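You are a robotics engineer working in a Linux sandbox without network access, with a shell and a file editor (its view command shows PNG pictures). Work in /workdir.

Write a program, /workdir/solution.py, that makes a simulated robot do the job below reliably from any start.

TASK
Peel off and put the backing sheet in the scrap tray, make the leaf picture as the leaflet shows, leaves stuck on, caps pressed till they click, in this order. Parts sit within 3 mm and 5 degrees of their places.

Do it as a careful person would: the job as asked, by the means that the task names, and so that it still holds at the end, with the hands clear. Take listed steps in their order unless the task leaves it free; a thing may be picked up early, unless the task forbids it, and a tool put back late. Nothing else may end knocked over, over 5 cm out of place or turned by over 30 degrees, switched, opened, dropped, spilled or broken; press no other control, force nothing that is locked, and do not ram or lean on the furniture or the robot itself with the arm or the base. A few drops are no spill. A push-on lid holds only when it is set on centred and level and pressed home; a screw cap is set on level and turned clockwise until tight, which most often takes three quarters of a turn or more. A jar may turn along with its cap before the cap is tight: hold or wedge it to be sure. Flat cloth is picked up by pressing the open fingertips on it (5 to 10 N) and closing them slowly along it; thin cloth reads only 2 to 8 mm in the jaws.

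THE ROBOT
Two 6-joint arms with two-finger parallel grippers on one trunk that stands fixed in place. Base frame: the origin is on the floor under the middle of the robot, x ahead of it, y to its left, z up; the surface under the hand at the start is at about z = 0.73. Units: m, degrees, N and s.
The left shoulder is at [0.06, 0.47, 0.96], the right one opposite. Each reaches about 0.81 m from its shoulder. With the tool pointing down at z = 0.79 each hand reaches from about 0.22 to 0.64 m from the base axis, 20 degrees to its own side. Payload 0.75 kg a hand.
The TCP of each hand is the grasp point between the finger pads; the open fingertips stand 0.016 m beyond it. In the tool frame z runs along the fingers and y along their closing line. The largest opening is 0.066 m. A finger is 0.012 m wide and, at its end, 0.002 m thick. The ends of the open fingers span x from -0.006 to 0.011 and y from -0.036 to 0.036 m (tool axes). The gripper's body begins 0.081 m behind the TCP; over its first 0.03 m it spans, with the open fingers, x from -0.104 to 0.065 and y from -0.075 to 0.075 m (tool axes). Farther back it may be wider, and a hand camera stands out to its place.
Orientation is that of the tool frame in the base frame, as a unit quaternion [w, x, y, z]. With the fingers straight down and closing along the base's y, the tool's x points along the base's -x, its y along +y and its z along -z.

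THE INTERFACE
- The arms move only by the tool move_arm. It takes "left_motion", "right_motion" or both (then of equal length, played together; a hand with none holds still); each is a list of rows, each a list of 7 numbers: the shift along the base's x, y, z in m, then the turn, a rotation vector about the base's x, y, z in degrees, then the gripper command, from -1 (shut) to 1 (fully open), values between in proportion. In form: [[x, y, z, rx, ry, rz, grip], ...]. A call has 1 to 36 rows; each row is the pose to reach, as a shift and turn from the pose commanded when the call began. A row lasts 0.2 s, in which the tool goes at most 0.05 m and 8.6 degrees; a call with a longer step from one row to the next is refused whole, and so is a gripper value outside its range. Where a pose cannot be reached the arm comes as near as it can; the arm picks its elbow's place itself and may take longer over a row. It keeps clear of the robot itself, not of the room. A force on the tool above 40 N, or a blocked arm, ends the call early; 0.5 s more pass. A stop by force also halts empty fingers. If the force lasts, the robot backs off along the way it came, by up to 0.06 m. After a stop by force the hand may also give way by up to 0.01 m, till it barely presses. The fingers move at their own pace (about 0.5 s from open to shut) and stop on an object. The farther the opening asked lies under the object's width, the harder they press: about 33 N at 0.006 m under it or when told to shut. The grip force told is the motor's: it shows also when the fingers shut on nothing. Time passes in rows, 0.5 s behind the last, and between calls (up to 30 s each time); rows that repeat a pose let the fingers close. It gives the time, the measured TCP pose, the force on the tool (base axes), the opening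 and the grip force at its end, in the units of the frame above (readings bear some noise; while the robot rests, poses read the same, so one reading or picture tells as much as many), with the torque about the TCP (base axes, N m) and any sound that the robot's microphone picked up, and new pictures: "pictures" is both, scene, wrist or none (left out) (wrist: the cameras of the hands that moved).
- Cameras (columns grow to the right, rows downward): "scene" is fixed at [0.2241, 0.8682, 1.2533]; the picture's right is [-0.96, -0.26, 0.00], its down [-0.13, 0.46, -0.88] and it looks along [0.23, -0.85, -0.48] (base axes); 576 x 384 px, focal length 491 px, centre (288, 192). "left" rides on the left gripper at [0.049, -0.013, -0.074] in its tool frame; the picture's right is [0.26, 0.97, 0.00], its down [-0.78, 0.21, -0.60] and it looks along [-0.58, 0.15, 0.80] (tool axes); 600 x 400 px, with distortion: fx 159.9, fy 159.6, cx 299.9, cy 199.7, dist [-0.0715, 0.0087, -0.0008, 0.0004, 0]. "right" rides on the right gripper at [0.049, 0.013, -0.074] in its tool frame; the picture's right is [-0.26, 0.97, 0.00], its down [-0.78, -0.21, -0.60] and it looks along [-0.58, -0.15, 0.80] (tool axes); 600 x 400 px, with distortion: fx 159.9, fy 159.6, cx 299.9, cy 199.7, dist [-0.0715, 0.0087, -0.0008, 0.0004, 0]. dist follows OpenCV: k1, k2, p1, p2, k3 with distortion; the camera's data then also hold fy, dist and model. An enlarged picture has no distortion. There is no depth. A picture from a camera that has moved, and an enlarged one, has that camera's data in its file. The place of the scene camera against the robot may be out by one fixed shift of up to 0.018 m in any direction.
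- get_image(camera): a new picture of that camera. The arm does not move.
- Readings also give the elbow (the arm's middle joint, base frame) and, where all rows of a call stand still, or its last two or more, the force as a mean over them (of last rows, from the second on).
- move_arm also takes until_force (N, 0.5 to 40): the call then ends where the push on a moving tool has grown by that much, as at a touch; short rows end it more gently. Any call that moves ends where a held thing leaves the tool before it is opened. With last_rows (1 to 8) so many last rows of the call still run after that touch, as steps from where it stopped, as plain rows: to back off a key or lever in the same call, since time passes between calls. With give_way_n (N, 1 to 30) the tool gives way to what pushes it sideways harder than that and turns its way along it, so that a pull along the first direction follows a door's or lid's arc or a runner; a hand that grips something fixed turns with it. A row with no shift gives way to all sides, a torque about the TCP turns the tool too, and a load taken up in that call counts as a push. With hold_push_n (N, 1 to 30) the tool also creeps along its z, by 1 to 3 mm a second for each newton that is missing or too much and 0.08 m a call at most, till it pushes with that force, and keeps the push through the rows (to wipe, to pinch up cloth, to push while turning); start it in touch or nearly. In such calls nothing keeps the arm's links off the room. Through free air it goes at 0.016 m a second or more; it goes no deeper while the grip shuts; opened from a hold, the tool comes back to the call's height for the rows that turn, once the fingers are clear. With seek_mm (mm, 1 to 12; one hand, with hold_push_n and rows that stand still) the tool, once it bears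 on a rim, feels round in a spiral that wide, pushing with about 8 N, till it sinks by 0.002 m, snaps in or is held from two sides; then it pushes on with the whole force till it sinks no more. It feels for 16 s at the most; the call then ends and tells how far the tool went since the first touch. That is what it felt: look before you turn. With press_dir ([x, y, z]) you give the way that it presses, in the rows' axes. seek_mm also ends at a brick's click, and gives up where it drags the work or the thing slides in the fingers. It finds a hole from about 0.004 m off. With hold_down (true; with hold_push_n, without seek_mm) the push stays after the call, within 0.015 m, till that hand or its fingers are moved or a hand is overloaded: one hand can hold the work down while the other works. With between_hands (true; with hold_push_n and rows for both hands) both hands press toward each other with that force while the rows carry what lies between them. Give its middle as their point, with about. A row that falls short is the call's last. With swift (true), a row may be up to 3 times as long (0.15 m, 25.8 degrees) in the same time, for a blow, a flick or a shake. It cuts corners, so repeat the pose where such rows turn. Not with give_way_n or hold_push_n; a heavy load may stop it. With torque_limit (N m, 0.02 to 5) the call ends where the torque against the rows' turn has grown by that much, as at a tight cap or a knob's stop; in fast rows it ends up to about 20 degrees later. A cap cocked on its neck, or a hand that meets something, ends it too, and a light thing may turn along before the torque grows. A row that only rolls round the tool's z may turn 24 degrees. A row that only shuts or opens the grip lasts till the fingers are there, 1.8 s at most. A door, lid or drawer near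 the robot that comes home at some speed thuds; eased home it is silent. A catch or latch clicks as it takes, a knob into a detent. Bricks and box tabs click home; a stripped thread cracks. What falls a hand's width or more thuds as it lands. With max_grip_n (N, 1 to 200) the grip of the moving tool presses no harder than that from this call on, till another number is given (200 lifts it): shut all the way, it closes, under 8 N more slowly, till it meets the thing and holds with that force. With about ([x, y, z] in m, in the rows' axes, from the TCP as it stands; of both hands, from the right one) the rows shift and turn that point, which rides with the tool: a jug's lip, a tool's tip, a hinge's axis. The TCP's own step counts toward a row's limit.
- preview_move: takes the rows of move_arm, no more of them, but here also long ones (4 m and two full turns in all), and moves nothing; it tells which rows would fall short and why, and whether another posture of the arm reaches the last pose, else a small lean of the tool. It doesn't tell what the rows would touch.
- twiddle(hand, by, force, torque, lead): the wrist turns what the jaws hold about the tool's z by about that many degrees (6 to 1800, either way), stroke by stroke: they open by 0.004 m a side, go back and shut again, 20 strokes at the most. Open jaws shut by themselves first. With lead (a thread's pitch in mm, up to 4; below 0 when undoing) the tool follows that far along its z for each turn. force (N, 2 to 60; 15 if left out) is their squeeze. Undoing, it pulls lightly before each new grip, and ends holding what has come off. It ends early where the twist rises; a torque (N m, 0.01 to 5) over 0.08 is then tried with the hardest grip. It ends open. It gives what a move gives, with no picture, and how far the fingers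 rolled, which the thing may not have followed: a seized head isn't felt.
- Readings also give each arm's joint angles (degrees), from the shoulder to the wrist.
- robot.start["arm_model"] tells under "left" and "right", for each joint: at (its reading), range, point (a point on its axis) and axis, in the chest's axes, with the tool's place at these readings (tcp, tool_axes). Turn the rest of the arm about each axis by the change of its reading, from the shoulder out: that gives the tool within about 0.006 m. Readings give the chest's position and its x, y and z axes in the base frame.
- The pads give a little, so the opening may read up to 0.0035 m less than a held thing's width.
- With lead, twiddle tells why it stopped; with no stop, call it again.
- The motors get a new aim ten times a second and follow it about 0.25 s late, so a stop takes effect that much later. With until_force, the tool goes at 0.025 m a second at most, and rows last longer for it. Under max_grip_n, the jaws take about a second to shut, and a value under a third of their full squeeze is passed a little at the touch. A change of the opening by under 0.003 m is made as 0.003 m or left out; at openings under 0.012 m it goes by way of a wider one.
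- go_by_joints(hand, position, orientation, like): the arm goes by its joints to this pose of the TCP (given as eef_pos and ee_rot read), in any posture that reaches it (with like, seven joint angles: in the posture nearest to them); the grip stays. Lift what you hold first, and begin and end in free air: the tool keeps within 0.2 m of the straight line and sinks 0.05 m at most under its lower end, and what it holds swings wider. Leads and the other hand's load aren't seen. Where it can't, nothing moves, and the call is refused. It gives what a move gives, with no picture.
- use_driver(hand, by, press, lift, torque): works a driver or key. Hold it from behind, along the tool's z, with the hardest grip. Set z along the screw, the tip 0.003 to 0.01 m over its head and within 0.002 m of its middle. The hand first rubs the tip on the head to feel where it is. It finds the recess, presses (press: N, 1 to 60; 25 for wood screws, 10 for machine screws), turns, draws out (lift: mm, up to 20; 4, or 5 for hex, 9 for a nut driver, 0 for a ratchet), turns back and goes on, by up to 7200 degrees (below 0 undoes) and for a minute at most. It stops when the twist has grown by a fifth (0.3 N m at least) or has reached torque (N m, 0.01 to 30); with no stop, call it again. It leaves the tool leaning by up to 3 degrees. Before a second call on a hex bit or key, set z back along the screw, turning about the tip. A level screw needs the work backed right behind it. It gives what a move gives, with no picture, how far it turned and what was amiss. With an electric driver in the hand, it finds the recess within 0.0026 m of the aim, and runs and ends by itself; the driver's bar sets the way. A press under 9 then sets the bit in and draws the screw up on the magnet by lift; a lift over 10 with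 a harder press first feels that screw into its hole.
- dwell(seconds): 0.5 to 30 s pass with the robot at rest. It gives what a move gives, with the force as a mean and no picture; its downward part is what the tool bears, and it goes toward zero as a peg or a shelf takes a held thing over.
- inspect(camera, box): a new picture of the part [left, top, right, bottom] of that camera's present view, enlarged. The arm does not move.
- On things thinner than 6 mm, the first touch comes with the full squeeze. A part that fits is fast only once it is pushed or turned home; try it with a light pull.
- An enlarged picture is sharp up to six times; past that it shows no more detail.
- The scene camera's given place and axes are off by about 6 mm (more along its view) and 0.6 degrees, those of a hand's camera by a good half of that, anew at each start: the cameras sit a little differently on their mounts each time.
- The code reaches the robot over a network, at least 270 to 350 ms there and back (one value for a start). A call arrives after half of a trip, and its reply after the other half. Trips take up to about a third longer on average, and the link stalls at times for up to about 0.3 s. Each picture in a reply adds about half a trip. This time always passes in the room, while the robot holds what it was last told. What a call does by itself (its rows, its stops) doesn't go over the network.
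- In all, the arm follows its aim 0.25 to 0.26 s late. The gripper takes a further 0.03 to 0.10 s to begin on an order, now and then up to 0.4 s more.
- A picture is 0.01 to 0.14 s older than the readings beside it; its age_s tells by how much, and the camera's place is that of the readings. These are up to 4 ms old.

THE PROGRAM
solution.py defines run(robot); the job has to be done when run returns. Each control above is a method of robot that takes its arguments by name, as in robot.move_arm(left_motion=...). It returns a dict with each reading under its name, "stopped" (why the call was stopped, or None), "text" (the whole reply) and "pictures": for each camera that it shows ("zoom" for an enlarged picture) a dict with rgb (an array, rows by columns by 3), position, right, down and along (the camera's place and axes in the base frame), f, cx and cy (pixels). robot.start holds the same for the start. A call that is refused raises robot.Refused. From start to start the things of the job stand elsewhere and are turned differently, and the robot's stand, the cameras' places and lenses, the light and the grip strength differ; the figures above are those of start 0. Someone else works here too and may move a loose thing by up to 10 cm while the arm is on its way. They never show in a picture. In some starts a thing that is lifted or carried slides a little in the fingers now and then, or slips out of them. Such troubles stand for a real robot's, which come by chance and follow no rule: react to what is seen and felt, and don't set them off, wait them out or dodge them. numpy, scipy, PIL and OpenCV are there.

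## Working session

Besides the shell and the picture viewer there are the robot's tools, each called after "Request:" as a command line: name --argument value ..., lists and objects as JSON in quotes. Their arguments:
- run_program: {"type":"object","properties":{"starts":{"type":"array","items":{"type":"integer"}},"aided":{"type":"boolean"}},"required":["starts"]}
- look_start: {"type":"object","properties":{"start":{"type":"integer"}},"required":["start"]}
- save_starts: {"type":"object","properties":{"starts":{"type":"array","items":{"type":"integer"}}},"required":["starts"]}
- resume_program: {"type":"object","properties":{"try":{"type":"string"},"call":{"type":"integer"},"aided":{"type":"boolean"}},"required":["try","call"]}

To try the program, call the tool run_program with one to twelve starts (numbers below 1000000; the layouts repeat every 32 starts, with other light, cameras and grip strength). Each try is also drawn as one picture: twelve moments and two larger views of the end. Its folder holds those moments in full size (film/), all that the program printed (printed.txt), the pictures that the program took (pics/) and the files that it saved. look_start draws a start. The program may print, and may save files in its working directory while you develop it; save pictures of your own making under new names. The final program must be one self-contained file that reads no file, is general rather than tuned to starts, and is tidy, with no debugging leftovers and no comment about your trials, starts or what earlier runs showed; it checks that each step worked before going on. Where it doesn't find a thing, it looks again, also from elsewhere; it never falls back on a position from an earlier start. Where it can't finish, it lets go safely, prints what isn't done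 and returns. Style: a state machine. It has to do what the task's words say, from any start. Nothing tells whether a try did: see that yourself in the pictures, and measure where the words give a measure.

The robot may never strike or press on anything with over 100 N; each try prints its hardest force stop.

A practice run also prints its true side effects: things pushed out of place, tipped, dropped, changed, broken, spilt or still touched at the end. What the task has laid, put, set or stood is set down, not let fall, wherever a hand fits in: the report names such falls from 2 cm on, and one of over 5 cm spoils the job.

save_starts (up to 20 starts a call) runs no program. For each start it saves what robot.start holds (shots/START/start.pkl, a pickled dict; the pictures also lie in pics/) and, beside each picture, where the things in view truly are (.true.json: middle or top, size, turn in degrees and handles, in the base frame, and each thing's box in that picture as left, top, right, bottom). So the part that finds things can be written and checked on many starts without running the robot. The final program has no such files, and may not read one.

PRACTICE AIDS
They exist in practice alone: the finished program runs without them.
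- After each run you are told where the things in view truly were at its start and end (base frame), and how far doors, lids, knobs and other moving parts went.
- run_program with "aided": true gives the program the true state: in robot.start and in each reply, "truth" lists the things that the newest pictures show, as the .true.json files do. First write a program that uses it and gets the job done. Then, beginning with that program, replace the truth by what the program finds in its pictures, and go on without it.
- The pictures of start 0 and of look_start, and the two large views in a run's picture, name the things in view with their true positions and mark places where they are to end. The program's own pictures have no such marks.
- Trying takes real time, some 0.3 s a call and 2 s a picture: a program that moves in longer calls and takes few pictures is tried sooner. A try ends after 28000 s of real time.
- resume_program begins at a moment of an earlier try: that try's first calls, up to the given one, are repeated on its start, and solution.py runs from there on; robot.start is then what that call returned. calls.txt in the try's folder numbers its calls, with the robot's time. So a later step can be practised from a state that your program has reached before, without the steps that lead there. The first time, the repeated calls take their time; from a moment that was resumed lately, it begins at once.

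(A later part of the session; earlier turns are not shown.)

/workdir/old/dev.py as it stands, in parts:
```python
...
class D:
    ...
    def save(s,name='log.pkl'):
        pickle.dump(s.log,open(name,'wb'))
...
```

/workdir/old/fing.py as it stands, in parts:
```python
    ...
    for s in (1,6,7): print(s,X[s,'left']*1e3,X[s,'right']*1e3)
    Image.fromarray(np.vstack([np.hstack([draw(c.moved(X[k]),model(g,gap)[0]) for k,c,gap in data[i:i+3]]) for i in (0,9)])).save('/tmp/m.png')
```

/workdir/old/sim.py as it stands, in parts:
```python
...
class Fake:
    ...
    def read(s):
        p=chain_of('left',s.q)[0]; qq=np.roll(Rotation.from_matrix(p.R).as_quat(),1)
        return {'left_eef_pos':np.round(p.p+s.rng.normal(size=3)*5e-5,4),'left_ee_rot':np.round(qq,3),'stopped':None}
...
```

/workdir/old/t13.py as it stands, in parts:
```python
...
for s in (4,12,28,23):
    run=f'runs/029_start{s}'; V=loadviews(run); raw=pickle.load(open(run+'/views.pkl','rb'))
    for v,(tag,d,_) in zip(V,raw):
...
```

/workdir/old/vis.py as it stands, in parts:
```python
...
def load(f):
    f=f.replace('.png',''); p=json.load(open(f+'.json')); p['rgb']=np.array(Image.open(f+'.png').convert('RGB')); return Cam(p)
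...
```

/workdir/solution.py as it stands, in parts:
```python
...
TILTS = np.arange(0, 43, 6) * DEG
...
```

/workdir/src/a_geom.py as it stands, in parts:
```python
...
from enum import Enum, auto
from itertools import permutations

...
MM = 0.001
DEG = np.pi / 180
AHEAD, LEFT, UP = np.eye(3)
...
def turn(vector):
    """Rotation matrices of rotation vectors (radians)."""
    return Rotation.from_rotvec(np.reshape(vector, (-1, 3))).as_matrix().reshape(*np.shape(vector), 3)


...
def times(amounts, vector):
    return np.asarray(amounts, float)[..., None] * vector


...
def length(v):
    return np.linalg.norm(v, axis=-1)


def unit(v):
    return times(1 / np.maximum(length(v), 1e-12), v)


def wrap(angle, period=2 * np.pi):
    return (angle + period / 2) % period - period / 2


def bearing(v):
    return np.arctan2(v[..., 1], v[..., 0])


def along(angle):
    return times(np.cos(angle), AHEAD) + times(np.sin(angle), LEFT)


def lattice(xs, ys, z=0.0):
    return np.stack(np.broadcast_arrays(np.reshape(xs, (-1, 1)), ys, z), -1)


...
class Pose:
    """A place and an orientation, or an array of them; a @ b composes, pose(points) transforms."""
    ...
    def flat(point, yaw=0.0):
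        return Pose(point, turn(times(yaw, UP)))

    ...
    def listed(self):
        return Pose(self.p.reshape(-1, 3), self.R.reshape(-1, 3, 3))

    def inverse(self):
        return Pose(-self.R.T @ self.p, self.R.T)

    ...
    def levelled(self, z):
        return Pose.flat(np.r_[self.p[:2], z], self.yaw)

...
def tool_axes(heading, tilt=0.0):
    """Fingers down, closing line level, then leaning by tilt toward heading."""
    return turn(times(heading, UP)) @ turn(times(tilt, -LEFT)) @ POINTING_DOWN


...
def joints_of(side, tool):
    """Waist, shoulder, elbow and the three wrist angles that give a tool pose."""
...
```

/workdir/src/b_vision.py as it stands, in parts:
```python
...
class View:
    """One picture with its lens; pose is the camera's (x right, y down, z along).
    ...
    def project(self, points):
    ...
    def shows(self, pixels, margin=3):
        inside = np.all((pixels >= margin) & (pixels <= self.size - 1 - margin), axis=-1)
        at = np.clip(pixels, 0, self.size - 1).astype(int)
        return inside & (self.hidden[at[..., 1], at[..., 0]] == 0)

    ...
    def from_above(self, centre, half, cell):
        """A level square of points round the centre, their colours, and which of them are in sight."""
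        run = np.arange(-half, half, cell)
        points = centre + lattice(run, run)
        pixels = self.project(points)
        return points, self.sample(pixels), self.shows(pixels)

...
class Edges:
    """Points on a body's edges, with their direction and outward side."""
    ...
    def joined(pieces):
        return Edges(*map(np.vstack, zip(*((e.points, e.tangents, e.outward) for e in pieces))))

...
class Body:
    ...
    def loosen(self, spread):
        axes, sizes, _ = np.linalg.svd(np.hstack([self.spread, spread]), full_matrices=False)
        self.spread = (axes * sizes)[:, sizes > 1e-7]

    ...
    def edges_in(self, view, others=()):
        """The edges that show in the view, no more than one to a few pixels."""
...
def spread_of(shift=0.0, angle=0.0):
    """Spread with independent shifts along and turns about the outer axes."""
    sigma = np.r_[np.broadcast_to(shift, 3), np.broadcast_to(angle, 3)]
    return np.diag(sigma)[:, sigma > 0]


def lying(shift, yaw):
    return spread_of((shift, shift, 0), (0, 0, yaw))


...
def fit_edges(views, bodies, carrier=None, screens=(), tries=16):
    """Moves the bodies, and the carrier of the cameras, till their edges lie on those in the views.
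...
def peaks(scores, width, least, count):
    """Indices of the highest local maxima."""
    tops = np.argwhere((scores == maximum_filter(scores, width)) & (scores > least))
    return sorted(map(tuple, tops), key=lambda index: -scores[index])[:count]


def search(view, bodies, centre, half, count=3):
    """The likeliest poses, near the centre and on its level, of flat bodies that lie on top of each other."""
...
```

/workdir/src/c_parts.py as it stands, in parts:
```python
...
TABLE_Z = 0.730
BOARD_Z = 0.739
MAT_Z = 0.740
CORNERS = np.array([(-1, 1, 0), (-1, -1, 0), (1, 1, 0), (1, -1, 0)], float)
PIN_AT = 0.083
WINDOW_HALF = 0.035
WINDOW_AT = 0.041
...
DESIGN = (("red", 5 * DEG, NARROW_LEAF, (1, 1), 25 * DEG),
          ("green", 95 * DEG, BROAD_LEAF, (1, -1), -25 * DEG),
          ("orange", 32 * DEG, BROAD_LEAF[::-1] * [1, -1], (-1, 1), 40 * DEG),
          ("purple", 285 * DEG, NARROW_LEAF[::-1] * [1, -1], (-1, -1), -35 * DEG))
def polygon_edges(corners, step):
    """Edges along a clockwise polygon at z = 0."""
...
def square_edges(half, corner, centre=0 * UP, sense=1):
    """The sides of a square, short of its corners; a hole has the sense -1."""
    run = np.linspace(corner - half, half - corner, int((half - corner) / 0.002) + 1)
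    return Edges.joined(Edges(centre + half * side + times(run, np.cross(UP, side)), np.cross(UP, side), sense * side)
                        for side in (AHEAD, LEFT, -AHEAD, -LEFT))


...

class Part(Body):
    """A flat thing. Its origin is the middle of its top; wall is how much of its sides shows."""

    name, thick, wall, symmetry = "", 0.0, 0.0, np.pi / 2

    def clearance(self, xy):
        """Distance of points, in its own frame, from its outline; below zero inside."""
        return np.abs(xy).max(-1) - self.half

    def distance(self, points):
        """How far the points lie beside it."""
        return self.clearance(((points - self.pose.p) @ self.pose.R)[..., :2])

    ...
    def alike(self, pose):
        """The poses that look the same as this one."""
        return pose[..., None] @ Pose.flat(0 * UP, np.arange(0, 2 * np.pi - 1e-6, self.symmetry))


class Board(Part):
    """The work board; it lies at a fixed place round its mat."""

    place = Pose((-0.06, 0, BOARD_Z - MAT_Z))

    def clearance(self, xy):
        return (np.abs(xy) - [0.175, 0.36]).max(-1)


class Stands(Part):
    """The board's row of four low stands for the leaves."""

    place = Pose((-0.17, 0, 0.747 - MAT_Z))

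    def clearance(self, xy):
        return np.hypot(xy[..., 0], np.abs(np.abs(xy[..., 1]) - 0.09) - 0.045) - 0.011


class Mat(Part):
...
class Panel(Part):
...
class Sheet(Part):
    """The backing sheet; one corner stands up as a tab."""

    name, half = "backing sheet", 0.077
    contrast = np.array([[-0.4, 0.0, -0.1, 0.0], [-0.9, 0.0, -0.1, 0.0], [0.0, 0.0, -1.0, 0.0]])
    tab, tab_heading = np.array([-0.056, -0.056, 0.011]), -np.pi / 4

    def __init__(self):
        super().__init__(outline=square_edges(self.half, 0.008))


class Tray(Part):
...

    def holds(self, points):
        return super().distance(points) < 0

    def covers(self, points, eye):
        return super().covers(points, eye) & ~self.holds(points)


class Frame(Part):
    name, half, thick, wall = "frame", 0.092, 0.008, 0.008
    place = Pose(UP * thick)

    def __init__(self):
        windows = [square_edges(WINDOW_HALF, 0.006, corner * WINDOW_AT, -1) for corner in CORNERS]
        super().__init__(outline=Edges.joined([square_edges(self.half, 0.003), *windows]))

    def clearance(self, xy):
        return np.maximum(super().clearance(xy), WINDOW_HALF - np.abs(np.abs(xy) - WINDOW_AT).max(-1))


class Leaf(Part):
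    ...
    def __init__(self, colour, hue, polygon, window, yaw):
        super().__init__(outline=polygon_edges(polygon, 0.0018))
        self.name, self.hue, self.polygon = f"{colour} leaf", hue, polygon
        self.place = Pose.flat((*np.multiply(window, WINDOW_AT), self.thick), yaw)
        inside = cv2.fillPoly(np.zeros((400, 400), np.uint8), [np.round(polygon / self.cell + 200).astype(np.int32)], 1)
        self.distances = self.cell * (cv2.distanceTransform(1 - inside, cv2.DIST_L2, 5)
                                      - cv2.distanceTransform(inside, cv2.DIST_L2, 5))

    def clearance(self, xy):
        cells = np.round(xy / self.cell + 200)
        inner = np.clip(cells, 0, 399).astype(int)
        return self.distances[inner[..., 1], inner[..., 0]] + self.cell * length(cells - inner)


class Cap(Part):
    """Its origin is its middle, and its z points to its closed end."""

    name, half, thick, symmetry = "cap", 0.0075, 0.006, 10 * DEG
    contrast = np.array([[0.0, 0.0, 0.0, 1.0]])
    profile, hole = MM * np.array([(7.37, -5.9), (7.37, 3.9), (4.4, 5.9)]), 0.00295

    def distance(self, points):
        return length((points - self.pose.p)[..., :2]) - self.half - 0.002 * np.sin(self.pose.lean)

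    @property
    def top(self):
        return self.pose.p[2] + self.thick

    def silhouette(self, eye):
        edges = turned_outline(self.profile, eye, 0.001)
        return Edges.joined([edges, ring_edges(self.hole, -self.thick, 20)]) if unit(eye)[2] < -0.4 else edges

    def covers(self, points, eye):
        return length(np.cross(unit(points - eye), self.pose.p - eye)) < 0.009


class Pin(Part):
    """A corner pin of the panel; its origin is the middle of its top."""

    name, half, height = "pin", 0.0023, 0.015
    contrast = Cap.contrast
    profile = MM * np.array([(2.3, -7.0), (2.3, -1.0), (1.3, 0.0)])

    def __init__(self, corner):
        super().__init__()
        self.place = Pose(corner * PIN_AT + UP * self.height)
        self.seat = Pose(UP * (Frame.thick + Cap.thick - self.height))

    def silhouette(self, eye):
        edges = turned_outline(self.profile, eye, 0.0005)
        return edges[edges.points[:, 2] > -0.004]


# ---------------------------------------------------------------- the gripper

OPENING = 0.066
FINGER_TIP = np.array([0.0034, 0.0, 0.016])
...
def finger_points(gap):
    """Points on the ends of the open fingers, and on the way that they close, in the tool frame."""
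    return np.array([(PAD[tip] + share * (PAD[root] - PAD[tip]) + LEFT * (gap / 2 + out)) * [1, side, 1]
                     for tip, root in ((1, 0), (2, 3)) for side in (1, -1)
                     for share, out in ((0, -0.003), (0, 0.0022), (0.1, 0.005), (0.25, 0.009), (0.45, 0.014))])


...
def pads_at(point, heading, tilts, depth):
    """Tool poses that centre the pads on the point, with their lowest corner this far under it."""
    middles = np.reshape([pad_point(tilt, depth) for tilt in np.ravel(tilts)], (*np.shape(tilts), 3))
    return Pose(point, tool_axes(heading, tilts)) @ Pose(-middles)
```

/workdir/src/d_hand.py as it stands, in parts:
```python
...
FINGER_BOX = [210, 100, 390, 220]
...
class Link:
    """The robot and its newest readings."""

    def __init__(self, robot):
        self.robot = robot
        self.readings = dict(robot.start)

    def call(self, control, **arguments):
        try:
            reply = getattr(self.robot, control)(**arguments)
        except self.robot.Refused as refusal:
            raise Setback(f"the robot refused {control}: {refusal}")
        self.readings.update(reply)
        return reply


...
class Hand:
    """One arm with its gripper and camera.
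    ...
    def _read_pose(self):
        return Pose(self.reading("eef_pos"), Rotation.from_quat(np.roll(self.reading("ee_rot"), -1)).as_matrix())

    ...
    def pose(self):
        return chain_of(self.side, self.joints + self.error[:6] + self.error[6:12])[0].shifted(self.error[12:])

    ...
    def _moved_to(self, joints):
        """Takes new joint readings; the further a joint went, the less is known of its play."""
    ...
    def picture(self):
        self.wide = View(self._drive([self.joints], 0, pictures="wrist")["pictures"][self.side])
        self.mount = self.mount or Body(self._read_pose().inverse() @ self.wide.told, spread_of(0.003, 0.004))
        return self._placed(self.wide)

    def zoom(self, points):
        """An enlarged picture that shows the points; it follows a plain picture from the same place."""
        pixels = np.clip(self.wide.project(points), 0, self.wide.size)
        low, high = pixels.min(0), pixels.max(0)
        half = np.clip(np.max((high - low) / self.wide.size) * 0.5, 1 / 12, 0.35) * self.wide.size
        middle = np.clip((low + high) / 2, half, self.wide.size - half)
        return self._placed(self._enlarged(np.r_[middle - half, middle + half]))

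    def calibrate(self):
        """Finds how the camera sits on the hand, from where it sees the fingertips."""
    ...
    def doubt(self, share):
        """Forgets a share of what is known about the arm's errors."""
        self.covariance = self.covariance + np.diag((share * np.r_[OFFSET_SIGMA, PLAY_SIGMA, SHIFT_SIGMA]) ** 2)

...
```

```bash
cd /workdir; python - <<'E'
import re
p='src/c_parts.py'; s=open(p).read()
# gripper section goes first, parts after it
i=s.index('# ---------------------------------------------------------------- the gripper')
open('src/c_grip.py','w').write(s[i:]); s=s[:i].rstrip()+'\n'
s=s.replace('''CORNERS = np.array(''','''TILTS = np.arange(-30, 43, 6) * DEG
CORNERS = np.array(''')
s=s.replace('''class Part(Body):
    """A flat thing. Its origin is the middle of its top; wall is how much of its sides shows."""

    name, thick, wall, symmetry = "", 0.0, 0.0, np.pi / 2
''','''def tilt_cost(tilts):
    return 0.25 * np.abs(tilts) / TILTS[-1]


class Part(Body):
    """A flat thing. Its origin is the middle of its top; wall is how much of its sides shows.

    It is taken at one of its holds, tool poses in its own frame, with the fingers open by gap; slack is
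    how far it may shift in them."""

    name, thick, wall, symmetry, least_match = "", 0.0, 0.0, np.pi / 2, 0.42
    holds, hold_costs, gap, slack = None, None, OPENING, spread_of(0.001, 2 * DEG)
''')
s=s.replace('''        return pose[..., None] @ Pose.flat(0 * UP, np.arange(0, 2 * np.pi - 1e-6, self.symmetry))
''','''        return pose[..., None] @ Pose.flat(0 * UP, np.arange(0, 2 * np.pi - 1e-6, self.symmetry))

    def nearest_to(self, pose):
        """Its pose, turned to the look-alike that is nearest to the given one."""
        spin = (self.pose.inverse() @ pose).yaw
        return self.pose @ Pose.flat(0 * UP, spin - wrap(spin, self.symmetry))

    def guesses(self, view, centre, half):
        """Poses near the centre at which it seems to show."""
        return search(view, [self], np.r_[centre[:2], BOARD_Z + 0.003 + self.thick], half)

    def stances(self, guess):
        """The ways it may rest: axes, height of its origin over the floor, spread, and how unusual that is."""
        return [(guess.R, self.thick, lying(0.003 + self.half / 30, 4 * DEG), 0.0),
                (guess.R, self.thick + 0.004, spread_of(0.004, (0.004 / self.half, 0.004 / self.half, 4 * DEG)), 0.12)]

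    def gripped(self, hold):
        """Its pose in the tool frame, once the fingers have shut on it."""
        return hold
''')
s=s.replace('''    tab, tab_heading = np.array([-0.056, -0.056, 0.011]), -np.pi / 4

    def __init__(self):
        super().__init__(outline=square_edges(self.half, 0.008))
''','''    tab, leans, gap = np.array([-0.056, -0.056, 0.011]), np.arange(-10, 41, 2.5) * DEG, 0.026

    def __init__(self):
        super().__init__(outline=square_edges(self.half, 0.008))
        axes = turn(times(self.leans, along(-np.pi / 4))) @ tool_axes(-np.pi / 4)
        self.holds, self.hold_costs = Pose(self.tab, axes) @ Pose(-FINGER_TIP), self.leans - self.leans[0]

    def distance(self, points):
        return length((points - self.pose(self.tab))[..., :2]) - 0.025

    @property
    def top(self):
        return self.pose.p[2] + 0.03

    def gripped(self, hold):
        return self.holds[0].inverse()
''')
s=s.replace("def holds(self, points):","def contains(self, points):").replace("~self.holds(points)","~self.contains(points)")
s=s.replace('''    place = Pose(UP * thick)

    def __init__(self):
        windows = [square_edges(WINDOW_HALF, 0.006, corner * WINDOW_AT, -1) for corner in CORNERS]
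        super().__init__(outline=Edges.joined([square_edges(self.half, 0.003), *windows]))
''','''    place, gap, slack = Pose(UP * thick), 0.022, spread_of(0.001, 1 * DEG)

    def __init__(self):
        windows = [square_edges(WINDOW_HALF, 0.006, corner * WINDOW_AT, -1) for corner in CORNERS]
        super().__init__(outline=Edges.joined([square_edges(self.half, 0.003), *windows]))
        offsets, tilts = np.array([0.018, 0.024, 0.032, 0.045, 0.06])[:, None], TILTS[3:]
        self.holds = pads_at(times(offsets, -AHEAD) - UP * 0.003, 0, tilts, 0.0035).listed()
        self.hold_costs = (6 * (offsets - offsets[0]) + tilt_cost(tilts)).ravel()

    def silhouette(self, eye):
        edges = super().silhouette(eye)
        return edges[np.abs(edges.points).max(1) < PIN_AT] if self.base else edges
''')
s=s.replace('''                                      - cv2.distanceTransform(inside, cv2.DIST_L2, 5))
''','''                                      - cv2.distanceTransform(inside, cv2.DIST_L2, 5))
        points, headings, costs = self._firm_lines()
        tilts = TILTS[2:]
        self.holds = pads_at(points[:, None, None], headings[:, None, None] + [[0], [np.pi]], tilts, 0.0029).listed()
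        self.hold_costs = (costs[:, None, None] - costs.min() + tilt_cost([tilts, tilts])).ravel()

    def _firm_lines(self):
        """Closing lines between two opposite tips that stay firm when the fingers come a little off."""
        edges = polygon_edges(self.polygon, 0.0002)
        headings, offsets, band = np.arange(0, 180, 2) * DEG, np.arange(-18, 18.1, 0.5) * MM, 0.0047
        slopes, middles = np.zeros((2, len(headings), len(offsets)))
        for row, axes in enumerate(turn(times(headings, UP))):
            points, outward = edges.points @ axes, edges.outward @ axes
            on_pad = np.abs(points[:, 0] - offsets[:, None]) < band
            touches = [np.where(on_pad, side * points[:, 1], -1).argmax(1) for side in (1, -1)]
            line = unit(points[touches[0]] - points[touches[1]])
            for touch, side in zip(touches, (1, -1)):
                at_rim = np.abs(points[touch, 0] - offsets) > band - 0.0003
                normal = np.where(at_rim[:, None], outward[touch], side * LEFT)
                slopes[row] = np.maximum(slopes[row], np.arccos(np.clip(side * (normal * line).sum(1), -1, 1)))
            middles[row] = (points[touches[0], 1] + points[touches[1], 1]) / 2
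        costs = 0.3 * maximum_filter(slopes, (3, 9)) + 0.7 * uniform_filter(slopes, (5, 11)) + 8 * np.abs(offsets)
        rows, columns = np.transpose(peaks(-costs, (7, 15), -0.42, 12))
        points = np.c_[offsets[columns], middles[rows, columns], np.full(len(rows), -0.0015)]
        return Pose.flat(0 * UP, headings[rows])(points), headings[rows], costs[rows, columns]

    def guesses(self, view, centre, half):
        return [guess for guess in super().guesses(view, centre, half) if not self._other_colour(view, guess)]

    def _other_colour(self, view, guess):
        _, colours, seen = view.from_above(guess.p, 0.014, 0.001)
        tint = (colours[..., :3] * seen[..., None]).sum((0, 1)) @ along(np.arange(3) * 120 * DEG)
        hues = np.array([row[1] for row in DESIGN])
        clear = length(tint) > 0.07 * (colours[..., :3] * seen[..., None]).sum()
        return clear and abs(wrap(bearing(tint) - self.hue)) > np.abs(wrap(bearing(tint) - hues)).min() + 12 * DEG
''')
s=s.replace('''    name, half, thick, symmetry = "cap", 0.0075, 0.006, 10 * DEG
''','''    name, half, thick, symmetry, least_match = "cap", 0.0075, 0.006, 10 * DEG, 0.3
    holds, hold_costs, gap = pads_at(0 * UP, 0, TILTS, 0.004), tilt_cost(TILTS), 0.028
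    slack = spread_of((0.0003, 0.0001, 0.0003), (0, 1.5 * DEG, 0))
''')
s=s.replace('''        return length(np.cross(unit(points - eye), self.pose.p - eye)) < 0.009
''','''        return length(np.cross(unit(points - eye), self.pose.p - eye)) < 0.009

    def guesses(self, view, centre, half):
        """Brass is the least blue thing on the table."""
        points, colours, seen = view.from_above(np.r_[centre[:2], BOARD_Z + 0.003], half + 0.02, 0.001)
        blueness = gaussian_filter(np.where(seen, colours[..., 3], 150), 2.0)
        around = cv2.morphologyEx(blueness, cv2.MORPH_CLOSE, cv2.getStructuringElement(cv2.MORPH_ELLIPSE, (31, 31)))
        scores = gaussian_filter(1 - blueness / around, 4.0) * (np.abs(points - centre)[..., :2].max(-1) < half)
        return [Pose(points[index]) for index in peaks(scores, 17, 0.15, 12)]

    def stances(self, guess):
        def leaning(lean, count):
            return turn(times(np.arange(count) * 2 * np.pi / count, UP)) @ turn(LEFT * lean)

        return ([(np.eye(3), self.thick, lying(0.002, 0), 0.0), (turn(LEFT * np.pi), self.thick, lying(0.002, 0), 0.03)]
                + [(axes, self.half, lying(0.002, 18 * DEG), 0.08) for axes in leaning(np.pi / 2, 8)]
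                + [(axes, 0.009, spread_of(0.002, (0.15, 0.15, 0)), 0.13) for axes in leaning(35 * DEG, 6)])

    def gripped(self, hold):
        return Pose(hold.p * [1, 0, 1], turn(np.cross(hold.R[:, 2], unit(hold.R[:, 2] * [1, 0, 1]))) @ hold.R)
''')
s=s.replace('''    name, half, height = "pin", 0.0023, 0.015
''','''    name, half, height, symmetry = "pin", 0.0023, 0.015, 10 * DEG
    holds, hold_costs, gap = pads_at(-0.007 * UP, 0, TILTS, 0.004), tilt_cost(TILTS), 0.016
''')
open('src/d_parts.py','w').write(s)
E
rm src/c_parts.py; mv src/d_hand.py src/e_hand.py
cat > src/f_scene.py <<'E'
# ---------------------------------------------------------------- what lies where

def best_of(things, trials):
    """Runs each trial from the same state of the things, and keeps the state after the one that scores highest."""
    def restore(states):
        for thing, state in zip(things, states):
            vars(thing).update(state)

    start, results = [dict(vars(thing)) for thing in things], []
    for trial in trials:
        restore(start)
        results.append((trial(), [dict(vars(thing)) for thing in things]))
    score, states = max(results, key=lambda result: result[0], default=(0, start))
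    restore(states)
    return score


class Scene:
    """The parts of the job. Those in known lie at a known place, and are followed in every picture."""

    def __init__(self):
        self.mat, self.board, self.stands = Mat(), Board(), Stands()
        self.panel, self.sheet, self.tray, self.frame = Panel(), Sheet(), Tray(), Frame()
        self.leaves = [Leaf(*row) for row in DESIGN]
        self.pins, self.caps = [Pin(corner) for corner in CORNERS], [Cap() for _ in CORNERS]
        self.known = []

    def note(self, part, pose, spread, base=None):
        part.put(pose, spread, base)
        if part not in self.known:
            self.known.append(part)

    def forget(self, part):
        if part in self.known:
            self.known.remove(part)

    def loose(self, parts):
        return [part for part in parts if part.base is None]

    def obstacles(self, but=None):
        """All that stands up from the table, other than this part and what rides on it."""
        return [part for part in (self.board, self.stands, *self.known) if but is None or but not in (part, part.base)]

    def floor(self, points, margin=0.0, but=None):
        """The height of the highest thing within the margin of each point."""
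        heights = [np.where(part.distance(points) < margin, part.top, TABLE_Z) for part in self.obstacles(but)]
        if self.tray in self.known:
            heights.append(np.where(self.tray.contains(points), self.tray.top - self.tray.depth, TABLE_Z))
        return np.max(heights, 0)

    def crowding(self, tools, part):
        """0 where the open fingers have room round the part, 1 where they would touch something else."""
        points = tools[..., None](finger_points(part.gap))
        room = np.min([np.where(points[..., 2] < other.top + 0.0005, other.distance(points), 1).min(-1)
                       for other in self.obstacles(part)], 0)
        return np.clip(1 - room / 0.005, 0, 2)

    def on_table(self, points):
        """Whether the points lie on the job's own table, in front of the leaflet."""
        local = self.mat.pose.inverse()(points)
        return (local[..., 0] > -0.29) & (local[..., 0] < 0.16) & (np.abs(local[..., 1]) < 0.42)

    def look(self, hand, *focus):
        """Updates the hand, what it holds and all that it sees; each focus holds points to be enlarged."""
        views = [hand.picture()] + [hand.zoom(points) for points in focus]
        held = [hand.held] if hand.held else []
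        if hand.held and hand.held is not self.sheet:
            self._follow_held(hand, views)
        elif hand.held:
            hand.held.pose = hand.pose @ hand.hold
        best_of([hand, *views, *self.known], self._trials(hand, views, held))
        return views

    def _trials(self, hand, views, screens):
        """A fit from what is known; if that matches badly, also one that doubts the hand's pose."""
        yield lambda: self._follow(hand, views, screens, 0)
        if self.agreement() < 0.4 or not hand.located:
            yield lambda: 0.85 * self._follow(hand, views, screens, 0.4)

    def _follow(self, hand, views, screens, doubt):
        hand.doubt(doubt)
        before = [(part, part.local, part.spread) for part in self.known]
        for part in self.loose(self.known[1:]):
            part.loosen(lying(0.0003, 0.2 * DEG * (part not in self.caps)))
        hand.fit(views, self.known, screens, 60 if doubt else 12)
        for part, local, spread in before:
            if max(other.match for other in self.known if part in (other, other.base)) < 0.25:
                part.local, part.spread = local, spread
        return sum(part.support for part in self.known)

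    def agreement(self):
        """The share of all edges in sight that the last fit found."""
        return sum(part.support for part in self.known) / max(sum(part.in_sight for part in self.known), 1)

    def _follow_held(self, hand, views):
        part, axes = hand.held, np.kron(np.eye(2), hand.pose.R)

        def fit(factor):
            part.put(hand.pose @ hand.hold, axes @ part.slack * factor)
            fit_edges(views[-1:], [part])
            return part.match - 0.02 * factor

        best_of([part], [lambda: fit(1), lambda: fit(6)])
        if part.match > part.least_match:
            hand.hold = hand.pose.inverse() @ part.pose
        part.pose = hand.pose @ hand.hold

    def find_mat(self, hand):
        """Looks for the mat with the panel on it, and ties the frame of the scene to it."""
        view, mat, panel = hand.picture(), self.mat, self.panel

        def fit(guess):
            mat.put(guess.levelled(MAT_Z), lying(0.03, 4 * DEG))
            panel.put(guess.levelled(MAT_Z + panel.thick), lying(0.002, 1 * DEG), mat)
            hand.fit([view], [mat, panel], tries=40)
            return (mat.match + panel.match) / 2 * (min(mat.in_sight, panel.in_sight) > 45)

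        guesses = search(view, [mat, panel], np.array([0.53, 0, MAT_Z + 0.003]), 0.25)
        if best_of([hand, view, mat, panel], [lambda: 0.45] + [partial(fit, guess) for guess in guesses]) <= 0.45:
            return False
        self.note(mat, mat.pose, spread_of())
        for part in (self.board, self.stands):
            part.put(mat.pose @ part.place, spread_of())
        self.note(panel, panel.pose, lying(0.003, 1.5 * DEG))
        for pin in self.pins:
            self.note(pin, panel.pose @ pin.place, lying(0.0002, 0), panel)
        return True

    def find(self, hand, part, view, centre, half):
        """Looks for the part in the view, within half of the centre, and notes how it lies."""
        self.forget(part)
        eye = view.pose.p
        for guess in part.guesses(view, centre, half):
            if not self.on_table(guess.p) or self._taken(part, guess.p):
                continue
            large = part.half * view.focal[0] / length(guess.p - eye) > 35 or part.half > 0.05
            close = view if large else hand.zoom(guess.p + CORNERS * (part.half + 0.008))
            trials = [partial(self._fit_stance, part, close, Pose(point, axes), spread, oddness)
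                      for axes, height, spread, oddness in part.stances(guess)
                      for point in self._rests(eye, guess.p, height)]
            if best_of([part], [lambda: part.least_match] + trials) > part.least_match:
                self.note(part, part.pose, part.spread)
                return True
        return False

    def _taken(self, part, point):
        return any(length((other.pose.p - point)[:2]) < max(other.half, 0.012) for other in self.known
                   if other.half < 0.05 and other.half * 4 > part.half)

    def _rests(self, eye, point, height):
        """The points on a line of sight that lie at this height over something, or nearly over it."""
        levels = np.unique(np.round(self.floor(point + lattice(*[np.arange(-0.03, 0.031, 0.003)] * 2)), 3))
        points = eye + times((levels + height - eye[2]) / (point[2] - eye[2]), point - eye)
        return points[np.abs(self.floor(points[:, None] + CORNERS * 0.004) - levels[:, None]).min(1) < 0.001]

    def _fit_stance(self, part, view, pose, spread, oddness):
        part.put(pose, spread)
        fit_edges([view], [part], screens=self.known, tries=6)
        return part.match - oddness
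E
sed -i 's/^from itertools import permutations/from functools import partial\nfrom itertools import permutations/' src/a_geom.py
cat > lab.py <<'E'
import glob,pickle,json,time
for _f in sorted(glob.glob('/workdir/src/[a-y]_*.py')): exec(compile(open(_f).read(),_f,'exec'))
from PIL import Image
np.set_printoptions(precision=2,suppress=True,linewidth=200)
COL=[(255,0,255),(0,255,0),(255,255,0),(0,255,255),(255,0,0)]*9
def dots(im,view,pts):
    for p,col in zip(pts,COL):
        uv=view.project(p)
        for u in uv[view.shows(uv)]: cv2.circle(im,(int(u[0]*8+.5),int(u[1]*8+.5)),6,col,-1,cv2.LINE_AA,3)
    return im
def rgb(v): return np.ascontiguousarray(v.colour[...,:3].astype(np.uint8))
def show(view,bodies=()): return dots(rgb(view),view,[b.edges_in(view,bodies).points for b in bodies])
def sheet(ims,cols=3,out='/tmp/m.png',scale=1):
    ims=[cv2.resize(i,None,fx=scale,fy=scale,interpolation=cv2.INTER_AREA) if scale!=1 else i for i in ims]
    h=max(i.shape[0] for i in ims); w=max(i.shape[1] for i in ims); M=np.zeros((h*-(-len(ims)//cols),w*cols,3),np.uint8)
    for k,i in enumerate(ims): M[k//cols*h:,k%cols*w:][:i.shape[0],:i.shape[1]]=i
    Image.fromarray(M).save(out)
def tw(x): return np.r_[x[:3]*1e3,x[3:]/DEG]
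def loadview(rec):
    tag,d,pts=rec
    im=d['rgb'] if d['rgb'].ndim==3 else cv2.imdecode(d['rgb'],1)
    v=View(dict(rgb=im,f=1,cx=0,cy=0,right=[1,0,0],down=[0,1,0],along=[0,0,1],position=[0,0,0]))
    v.focal,v.centre,v.dist=d['focal'],d['centre'],d['dist']; v.pose=Pose(d['p'],d['R'])
    h=d['hidden']; v.hidden=cv2.imdecode(h,0) if h[1]==80 else np.unpackbits(h)[:v.size.prod()].reshape(v.size[::-1]); v.tag=tag; v.pts=pts; v.d=d; return v
def records(run):
    out=[]; f=open(run+'/views.pkl','rb')
    while True:
        try: r=pickle.load(f)
        except EOFError: return out
        out+= r if isinstance(r,list) else [r]
def drawn(v,hid=False,dot=True):
    im=rgb(v)
    if hid: cv2.drawContours(im,cv2.findContours(v.hidden,cv2.RETR_LIST,cv2.CHAIN_APPROX_SIMPLE)[0],-1,(0,120,255))
    if dot: dots(im,v,v.pts)
    cv2.putText(im,str(v.tag),(4,14),0,.5,(0,0,0),3); cv2.putText(im,str(v.tag),(4,14),0,.5,(255,255,255),1)
    return im
E
cat > vv.py <<'E'
import sys
from lab import *
run=sorted(glob.glob('runs/'+sys.argv[1]))[0]; R=records(run)
idx=eval('np.r_[%s]'%sys.argv[2])
sheet([drawn(loadview(R[i]),'h' in sys.argv[3:],'n' not in sys.argv[3:]) for i in idx if i<len(R)],3 if len(idx) not in (2,4) else 2,scale=.75 if len(idx)>6 else 1)
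E
cat > t1.py <<'E'
from lab import *
class Fake:
    class Refused(Exception): pass
    def __init__(s,o): s.o=o; s.start=dict(o['readings']); s.P=[dict(p,rgb=cv2.imdecode(p['rgb'],1)) for p in o['pics']]
    def move_arm(s,**k): return dict(s.o['readings'],stopped=None,text='',pictures={s.o['side']:s.P[0]})
    def inspect(s,camera,box):
        if box==FINGER_BOX: return dict(pictures=dict(zoom=s.P[-1]))
        return dict(pictures=dict(zoom=s.P[1 if box[0]+box[2]<600 else 2]))
ims=[]
for run in ['034_start0']+['035_start%d'%s for s in (12,10,15,20,23,25,4)]:
    d=pickle.load(open(f'runs/{run}/survey.pkl','rb')); far,near=d['out'][:2]
    link=Link(Fake(far)); h=Hand(link,'right'); S=Scene(); t0=time.time(); ok=h.calibrate(); f=S.find_mat(h)
    print(run,ok,f,'mat %.2f/%d panel %.2f/%d'%(S.mat.match,S.mat.in_sight,S.panel.match,S.panel.in_sight),f and ((S.mat.pose.p-d['P'])*1e3,round(S.mat.pose.yaw/DEG,1)),'%.1fs'%(time.time()-t0))
    if not f: continue
    h.located=True; v=S.look(h)[0]; M=S.mat.pose.inverse(); out=''
    for p in (S.tray,S.frame):
        if S.find(h,p,v,S.mat.pose.p,0.36): out+=' %s %.2f/%d %s %.0f l%.0f'%(p.name,p.match,p.in_sight,(M(p.pose.p)*1e3).round(),(M@p.pose).yaw/DEG,p.pose.lean/DEG)
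    ims.append(show(S.look(h)[0],S.known)); print('   ',out,'%.1fs'%(time.time()-t0))
    link.robot=Fake(near); link.readings.update(near['readings']); h._moved_to(joints_of('right',h._read_pose())); h.aim=h.joints; out=''
    for y in (-0.28,-0.08):
        c=S.mat.pose((-0.18,y,0)); v=S.look(h,c+CORNERS*0.12)[1]
        for p in S.leaves+S.caps:
            if p not in S.known and S.find(h,p,v,c,0.12): out+=' |%s %.2f/%d %s %.0f l%.0f'%(p.name[:3],p.match,p.in_sight,(M(p.pose.p)*1e3).round(),(M@p.pose).yaw/DEG,p.pose.lean/DEG)
    print('   ',out,'%.1fs'%(time.time()-t0)); ims.append(show(h.wide,S.known))
sheet(ims,4,scale=.75)
E
python t1.py
```

```text
034_start0 False True mat 0.95/93 panel 0.93/80 (array([ 22.94, -16.62,  -6.  ]), np.float64(-4.5)) 0.7s
     scrap tray 0.85/100 [   3. -246.   14.] 0 l1 frame 0.91/128 [  0. 250.   7.] 2 l0 2.1s
     |pur 0.59/78 [-170.  -38.    5.] -20 l0 14.6s
035_start12 True True mat 0.93/140 panel 0.87/141 (array([-10.05,   2.44,  -6.  ]), np.float64(2.2)) 0.5s
     scrap tray 0.79/129 [   5. -246.   12.] -0 l1 frame 0.74/305 [ -0. 250.   7.] 2 l0 1.6s
     |pur 0.52/85 [-170.  -45.   13.] -20 l0 14.4s
035_start10 True True mat 0.93/81 panel 0.78/71 (array([-1.28,  2.89, -6.  ]), np.float64(-0.8)) 0.4s
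     scrap tray 0.55/87 [   2. -242.   19.] 0 l0 1.0s
     |pur 0.47/76 [-170.  -45.   13.] -20 l0 13.8s
035_start15 True True mat 0.96/81 panel 0.93/72 (array([-20.85,  13.92,  -6.  ]), np.float64(5.7)) 0.4s
     scrap tray 0.88/85 [   3. -246.   18.] 0 l1 frame 0.84/161 [ -0. 250.   7.] 2 l0 1.1s
     |pur 0.54/81 [-171.  -43.   13.] -20 l0 14.5s
035_start20 True True mat 0.97/143 panel 0.93/125 (array([ 2.12,  2.88, -6.  ]), np.float64(-1.6)) 0.4s
     scrap tray 0.75/130 [  -0. -245.   19.] 0 l0 frame 0.90/277 [ -0. 250.   7.] 2 l0 1.1s
     |pur 0.48/76 [-171.  -44.   13.] -20 l0 11.3s
035_start23 False True mat 0.97/130 panel 0.96/117 (array([-14.72,  22.8 ,  -6.  ]), np.float64(4.5)) 0.3s
     scrap tray 0.86/126 [ -18. -249.   15.] 1 l1 frame 0.88/257 [ -0. 250.   7.] 2 l0 1.0s
     |pur 0.50/84 [-170.  -44.   13.] -20 l0 11.8s
035_start25 True True mat 0.91/116 panel 0.91/100 (array([-0.93,  9.76, -6.  ]), np.float64(2.7)) 0.5s
     scrap tray 0.74/104 [-8.  0. 24.] -1 l5 frame 0.89/188 [ -0. 250.   7.] 2 l0 1.4s
     |pur 0.45/82 [-170.  -44.   13.] -20 l0 13.6s
035_start4 True True mat 0.96/117 panel 0.95/111 (array([11.19, -9.24, -6.  ]), np.float64(-1.5)) 0.4s
     scrap tray 0.90/115 [   2. -246.   15.] 0 l0 frame 0.81/233 [ -0. 249.   7.] 2 l0 1.5s
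     |pur 0.49/77 [-170.  -43.   13.] -20 l0 14.0s
```

View /tmp/m.png

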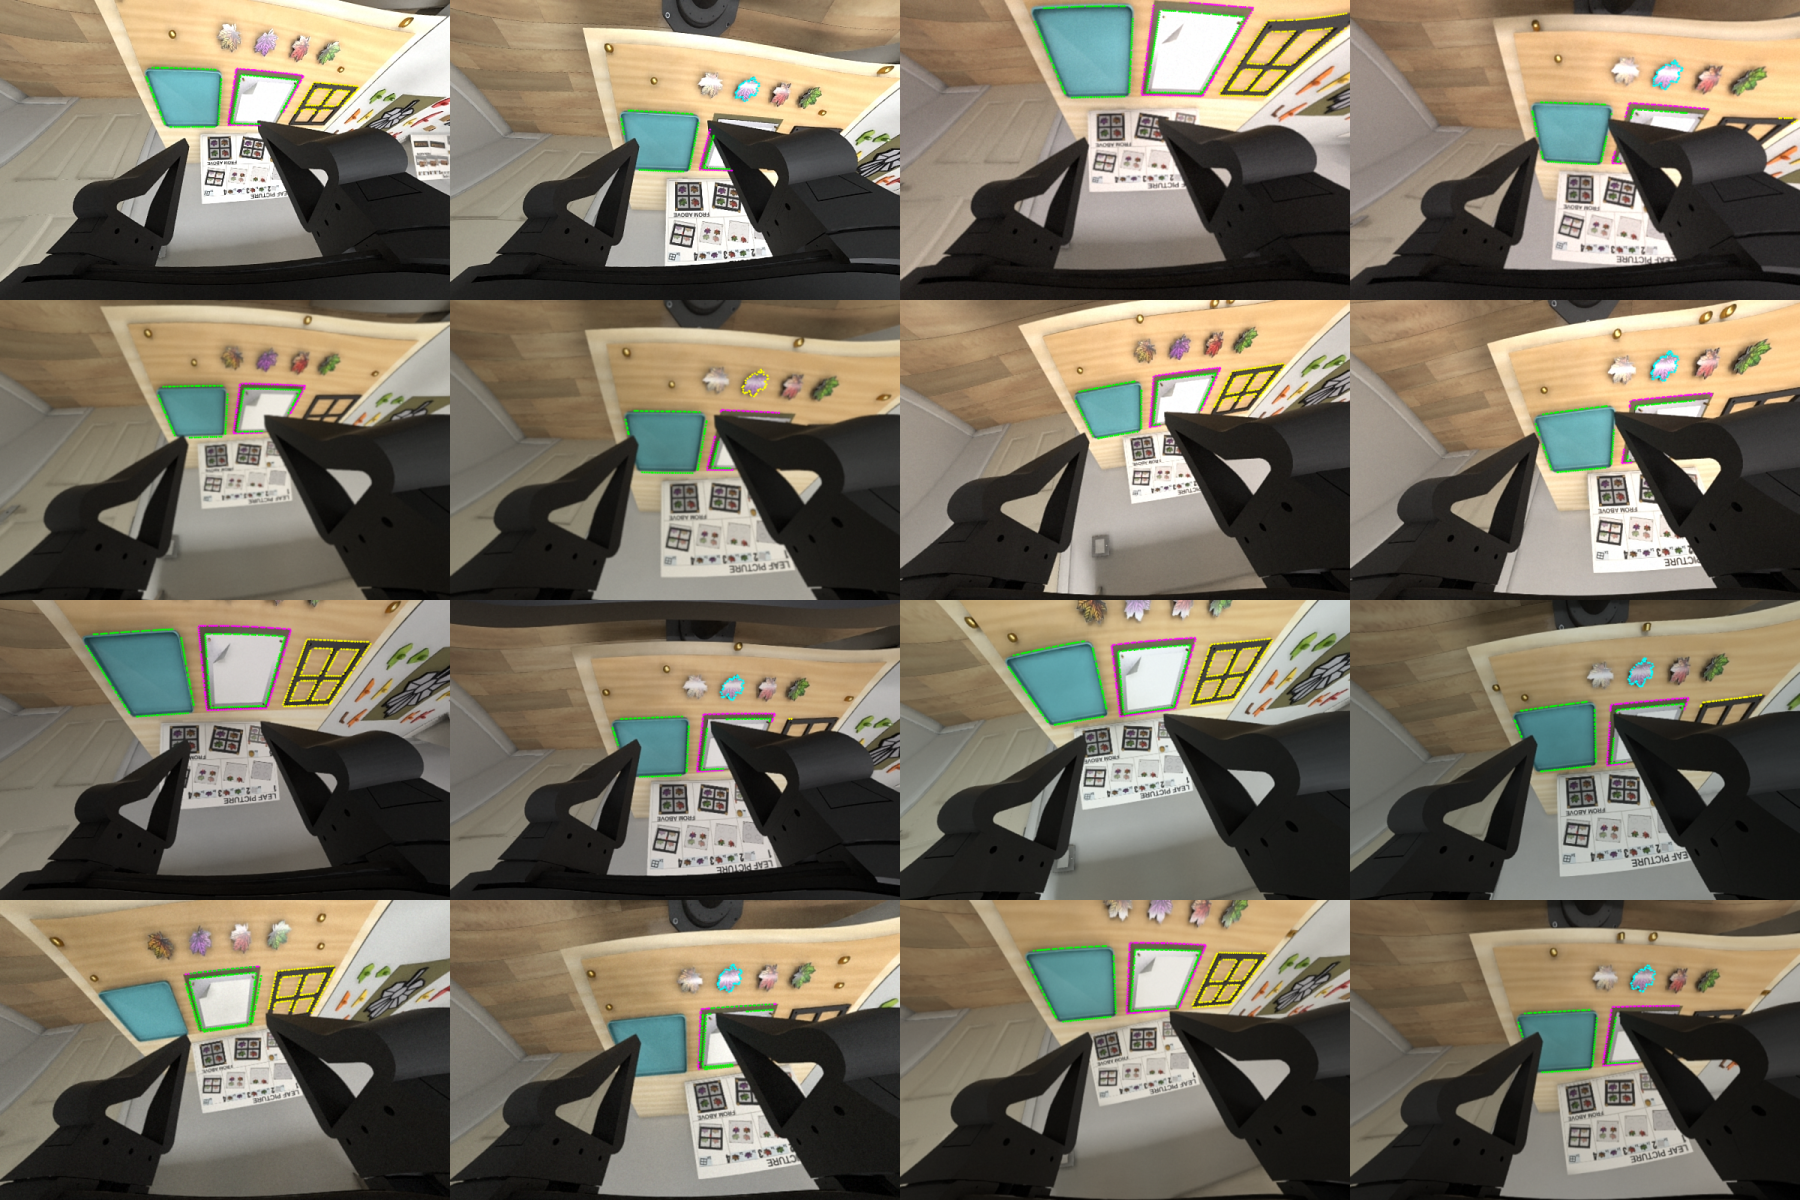

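```bash
cd /workdir; for r in 030 031 032 033; do echo == $r; grep -v "look " runs/${r}_start11/out.txt | cut -c1-170 | tail -22; done | head -75
```

```text
== 030
calib True
[[0.299, 0.362, 0.745], [0.284, 0.322, 0.745], [0.226, 0.123, 0.745], [0.267, -0.125, 0.745]]
tilt 6.0 -29.640762306741202
== 031
down 0 4 [ 0.68  0.19 -0.69 -0.05 -0.07  0.11] [2.2, -0.6, 7.5] 0.0136
down 0 10 [-0.05  0.95 -0.62  0.16 -0.14  0.11] [15.3, -7.0, 0.9] 0.0136
   REPLY 451.5 ['heard: snap'] None
down 0 18 [ 0.72  1.06 -2.01  0.2  -0.03  0.11] [2.7, -1.1, 20.8] 0.0136
down 0 26 [-0.67  2.03 -1.98  0.34  0.05  0.11] [4.9, -2.8, 18.1] 0.0136
after 0.0136 [-0.78  0.29 -1.02 -0.55  0.01 -0.56] 0.542369104299801
[('window ', [0.458, 0.117, 0.75], -90.0, 0), ('corner ', [0.54, 0.201, 0.76], -139.0, 0), ('corner ', [0.284, 0.322, 0.745], 150.0, 0), ('corner ', [0.226, 0.123, 0.745]
tilt 0.0 -40.576692070968924
held 0.0139 [-0.5   0.42 -0.75 -1.12 -0.77 -0.12] 0.5982436522569287
carried 0.0139 [-0.03 -0.15 -2.17 -1.58 -2.17  0.19] 0.5491790446550457
settled True [ 0.19  1.13 11.83  0.85  0.81  0.04]
carried 0.0139 [ 0.28 -0.49 -2.75 -0.56 -2.45  0.46] 0.45448304137121853
settled True [-0.14  0.97  9.35 -0.22  0.98 -0.04]
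down 0.004 2 [ 1.66 -0.34  8.22 -0.16 -0.33 -0.09] [-0.2, -0.9, 13.6] 0.0139
down 0 4 [ 4.19 -2.58  5.02 -0.6  -1.   -0.17] [1.0, -1.6, 14.0] 0.0138
down 0 10 [ 4.25 -2.5   3.05 -0.77 -0.78 -0.31] [8.3, -6.6, 13.2] 0.0138
down 0 18 [ 3.52 -2.13  2.41 -0.51 -0.77 -0.41] [3.7, -3.9, 22.0] 0.0136
down 0 26 [ 3.03 -1.52  1.03 -0.37 -0.71 -0.31] [7.0, -6.0, 26.1] 0.0136
after 0.0136 [ 0.28 -0.49 -2.75 -0.56 -2.45  0.46] 0.3549627271761957
[('window ', [0.456, 0.118, 0.75], -90.0, 0), ('corner ', [0.539, 0.202, 0.76], -139.0, 0), ('corner ', [0.379, 0.196, 0.763], 166.0, 39), ('corner ', [0.226, 0.123, 0.74
tilt 29.999999999999996 -42.22255732913212
   REPLY 534.8 ["left hand out of reach, approached as far as the arm can: row 17 (row 17: the arm would meet the robot's body; short by 0.004 m and 0.0 degrees)"] None
== 032
calib True
[[0.299, 0.362, 0.745], [0.284, 0.322, 0.745], [0.226, 0.123, 0.745], [0.267, -0.125, 0.745]]
tilt 29.999999999999996 -42.07811644058578
   REPLY 398.4 ["left hand out of reach, approached as far as the arm can: row 12 (row 12: the arm can't take that pose from this posture; short by 0.018 m and 3.0 degree
== 033
carried 0.0138 [ 0.22 -0.22 -0.81 -0.07  0.21 -1.  ] 0.37005750768778745 [377.3  200.19 761.  ]
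settled (2, 0) False [ 0.92  1.15  8.91 -0.02  0.56 -0.04]
   REPLY 496.9 ['the left tool went since the first touch: [0.0013, 0.0, -0.0003]'] None
SEEK [ 7.33 -4.21  1.25 -2.37 -1.61 -1.19] [6.0, -5.7, 8.8] 0.0138 [('corner ', [0.384, 0.196, 0.762], -145.0, 25), ('corner ', [0.284, 0.322, 0.745], 150.0, 0), ('corner
carried 0.0138 [ 0.22 -0.22 -0.81 -0.07  0.21 -1.  ] 0.24358819331640605 [377.3  200.19 761.  ]
carried 0.0138 [ 0.22 -0.22 -0.81 -0.07  0.21 -1.  ] 0.26979237649163323 [377.3  200.19 761.  ]
settled (0, 2) True [ 0.23  1.76  9.87  0.11  0.17 -0.11]
   REPLY 534.6 ['the left tool went since the first touch: [0.0017, -0.0001, -0.0009]'] None
SEEK [ 3.24  0.26  4.41 -1.03 -0.77  0.16] [9.6, -6.6, 9.9] 0.0138 [('corner ', [0.381, 0.201, 0.762], -144.0, 29), ('corner ', [0.284, 0.322, 0.745], 150.0, 0), ('corner
carried 0.0138 [ 0.22 -0.22 -0.81 -0.07  0.21 -1.  ] 0.27732089762903217 [377.3  200.19 761.  ]
carried 0.0138 [ 0.22 -0.22 -0.81 -0.07  0.21 -1.  ] 0.25064535222990525 [377.3  200.19 761.  ]
settled (-2, 0) True [-2.19  0.28  9.64  0.39  0.81  0.09]
   REPLY 580.3 ['the left tool went since the first touch: [-0.0024, -0.0026, 0.0001]'] None
SEEK [-1.73 -4.82  3.83 -1.11 -1.45 -0.53] [9.2, -4.8, 11.3] 0.0138 [('corner ', [0.376, 0.196, 0.762], -145.0, 28), ('corner ', [0.284, 0.322, 0.745], 150.0, 0), ('corne
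carried 0.0138 [ 0.22 -0.22 -0.81 -0.07  0.21 -1.  ] 0.23489294062751595 [377.3  200.19 761.  ]
carried 0.0138 [ 0.22 -0.22 -0.81 -0.07  0.21 -1.  ] 0.25884860582947883 [377.22 199.92 761.  ]
settled (0, -3) False [-0.73 -2.71  9.95  0.63  0.93 -0.15]
   REPLY 621.2 ['the left tool went since the first touch: [-0.002, -0.0019, 0.0]'] None
SEEK [ 1.66 -7.57  4.45 -1.04 -1.46 -0.19] [11.2, -5.9, 10.8] 0.0138 [('corner ', [0.379, 0.193, 0.762], -145.0, 28), ('corner ', [0.284, 0.322, 0.745], 150.0, 0), ('corn
[('window ', [0.446, 0.128, 0.75], -89.0, 0), ('corner ', [0.364, 0.198, 0.76], -146.0, 0), ('corner ', [0.284, 0.322, 0.745], 150.0, 0), ('corner ', [0.226, 0.123, 0.745
tilt 29.999999999999996 -42.030387430372706
   REPLY 653.9 ['stopped in row 2 (left hand): the force on the tool passed its limit at 40 N (the readings are from after the stop); the commanded pose is now the measur
```

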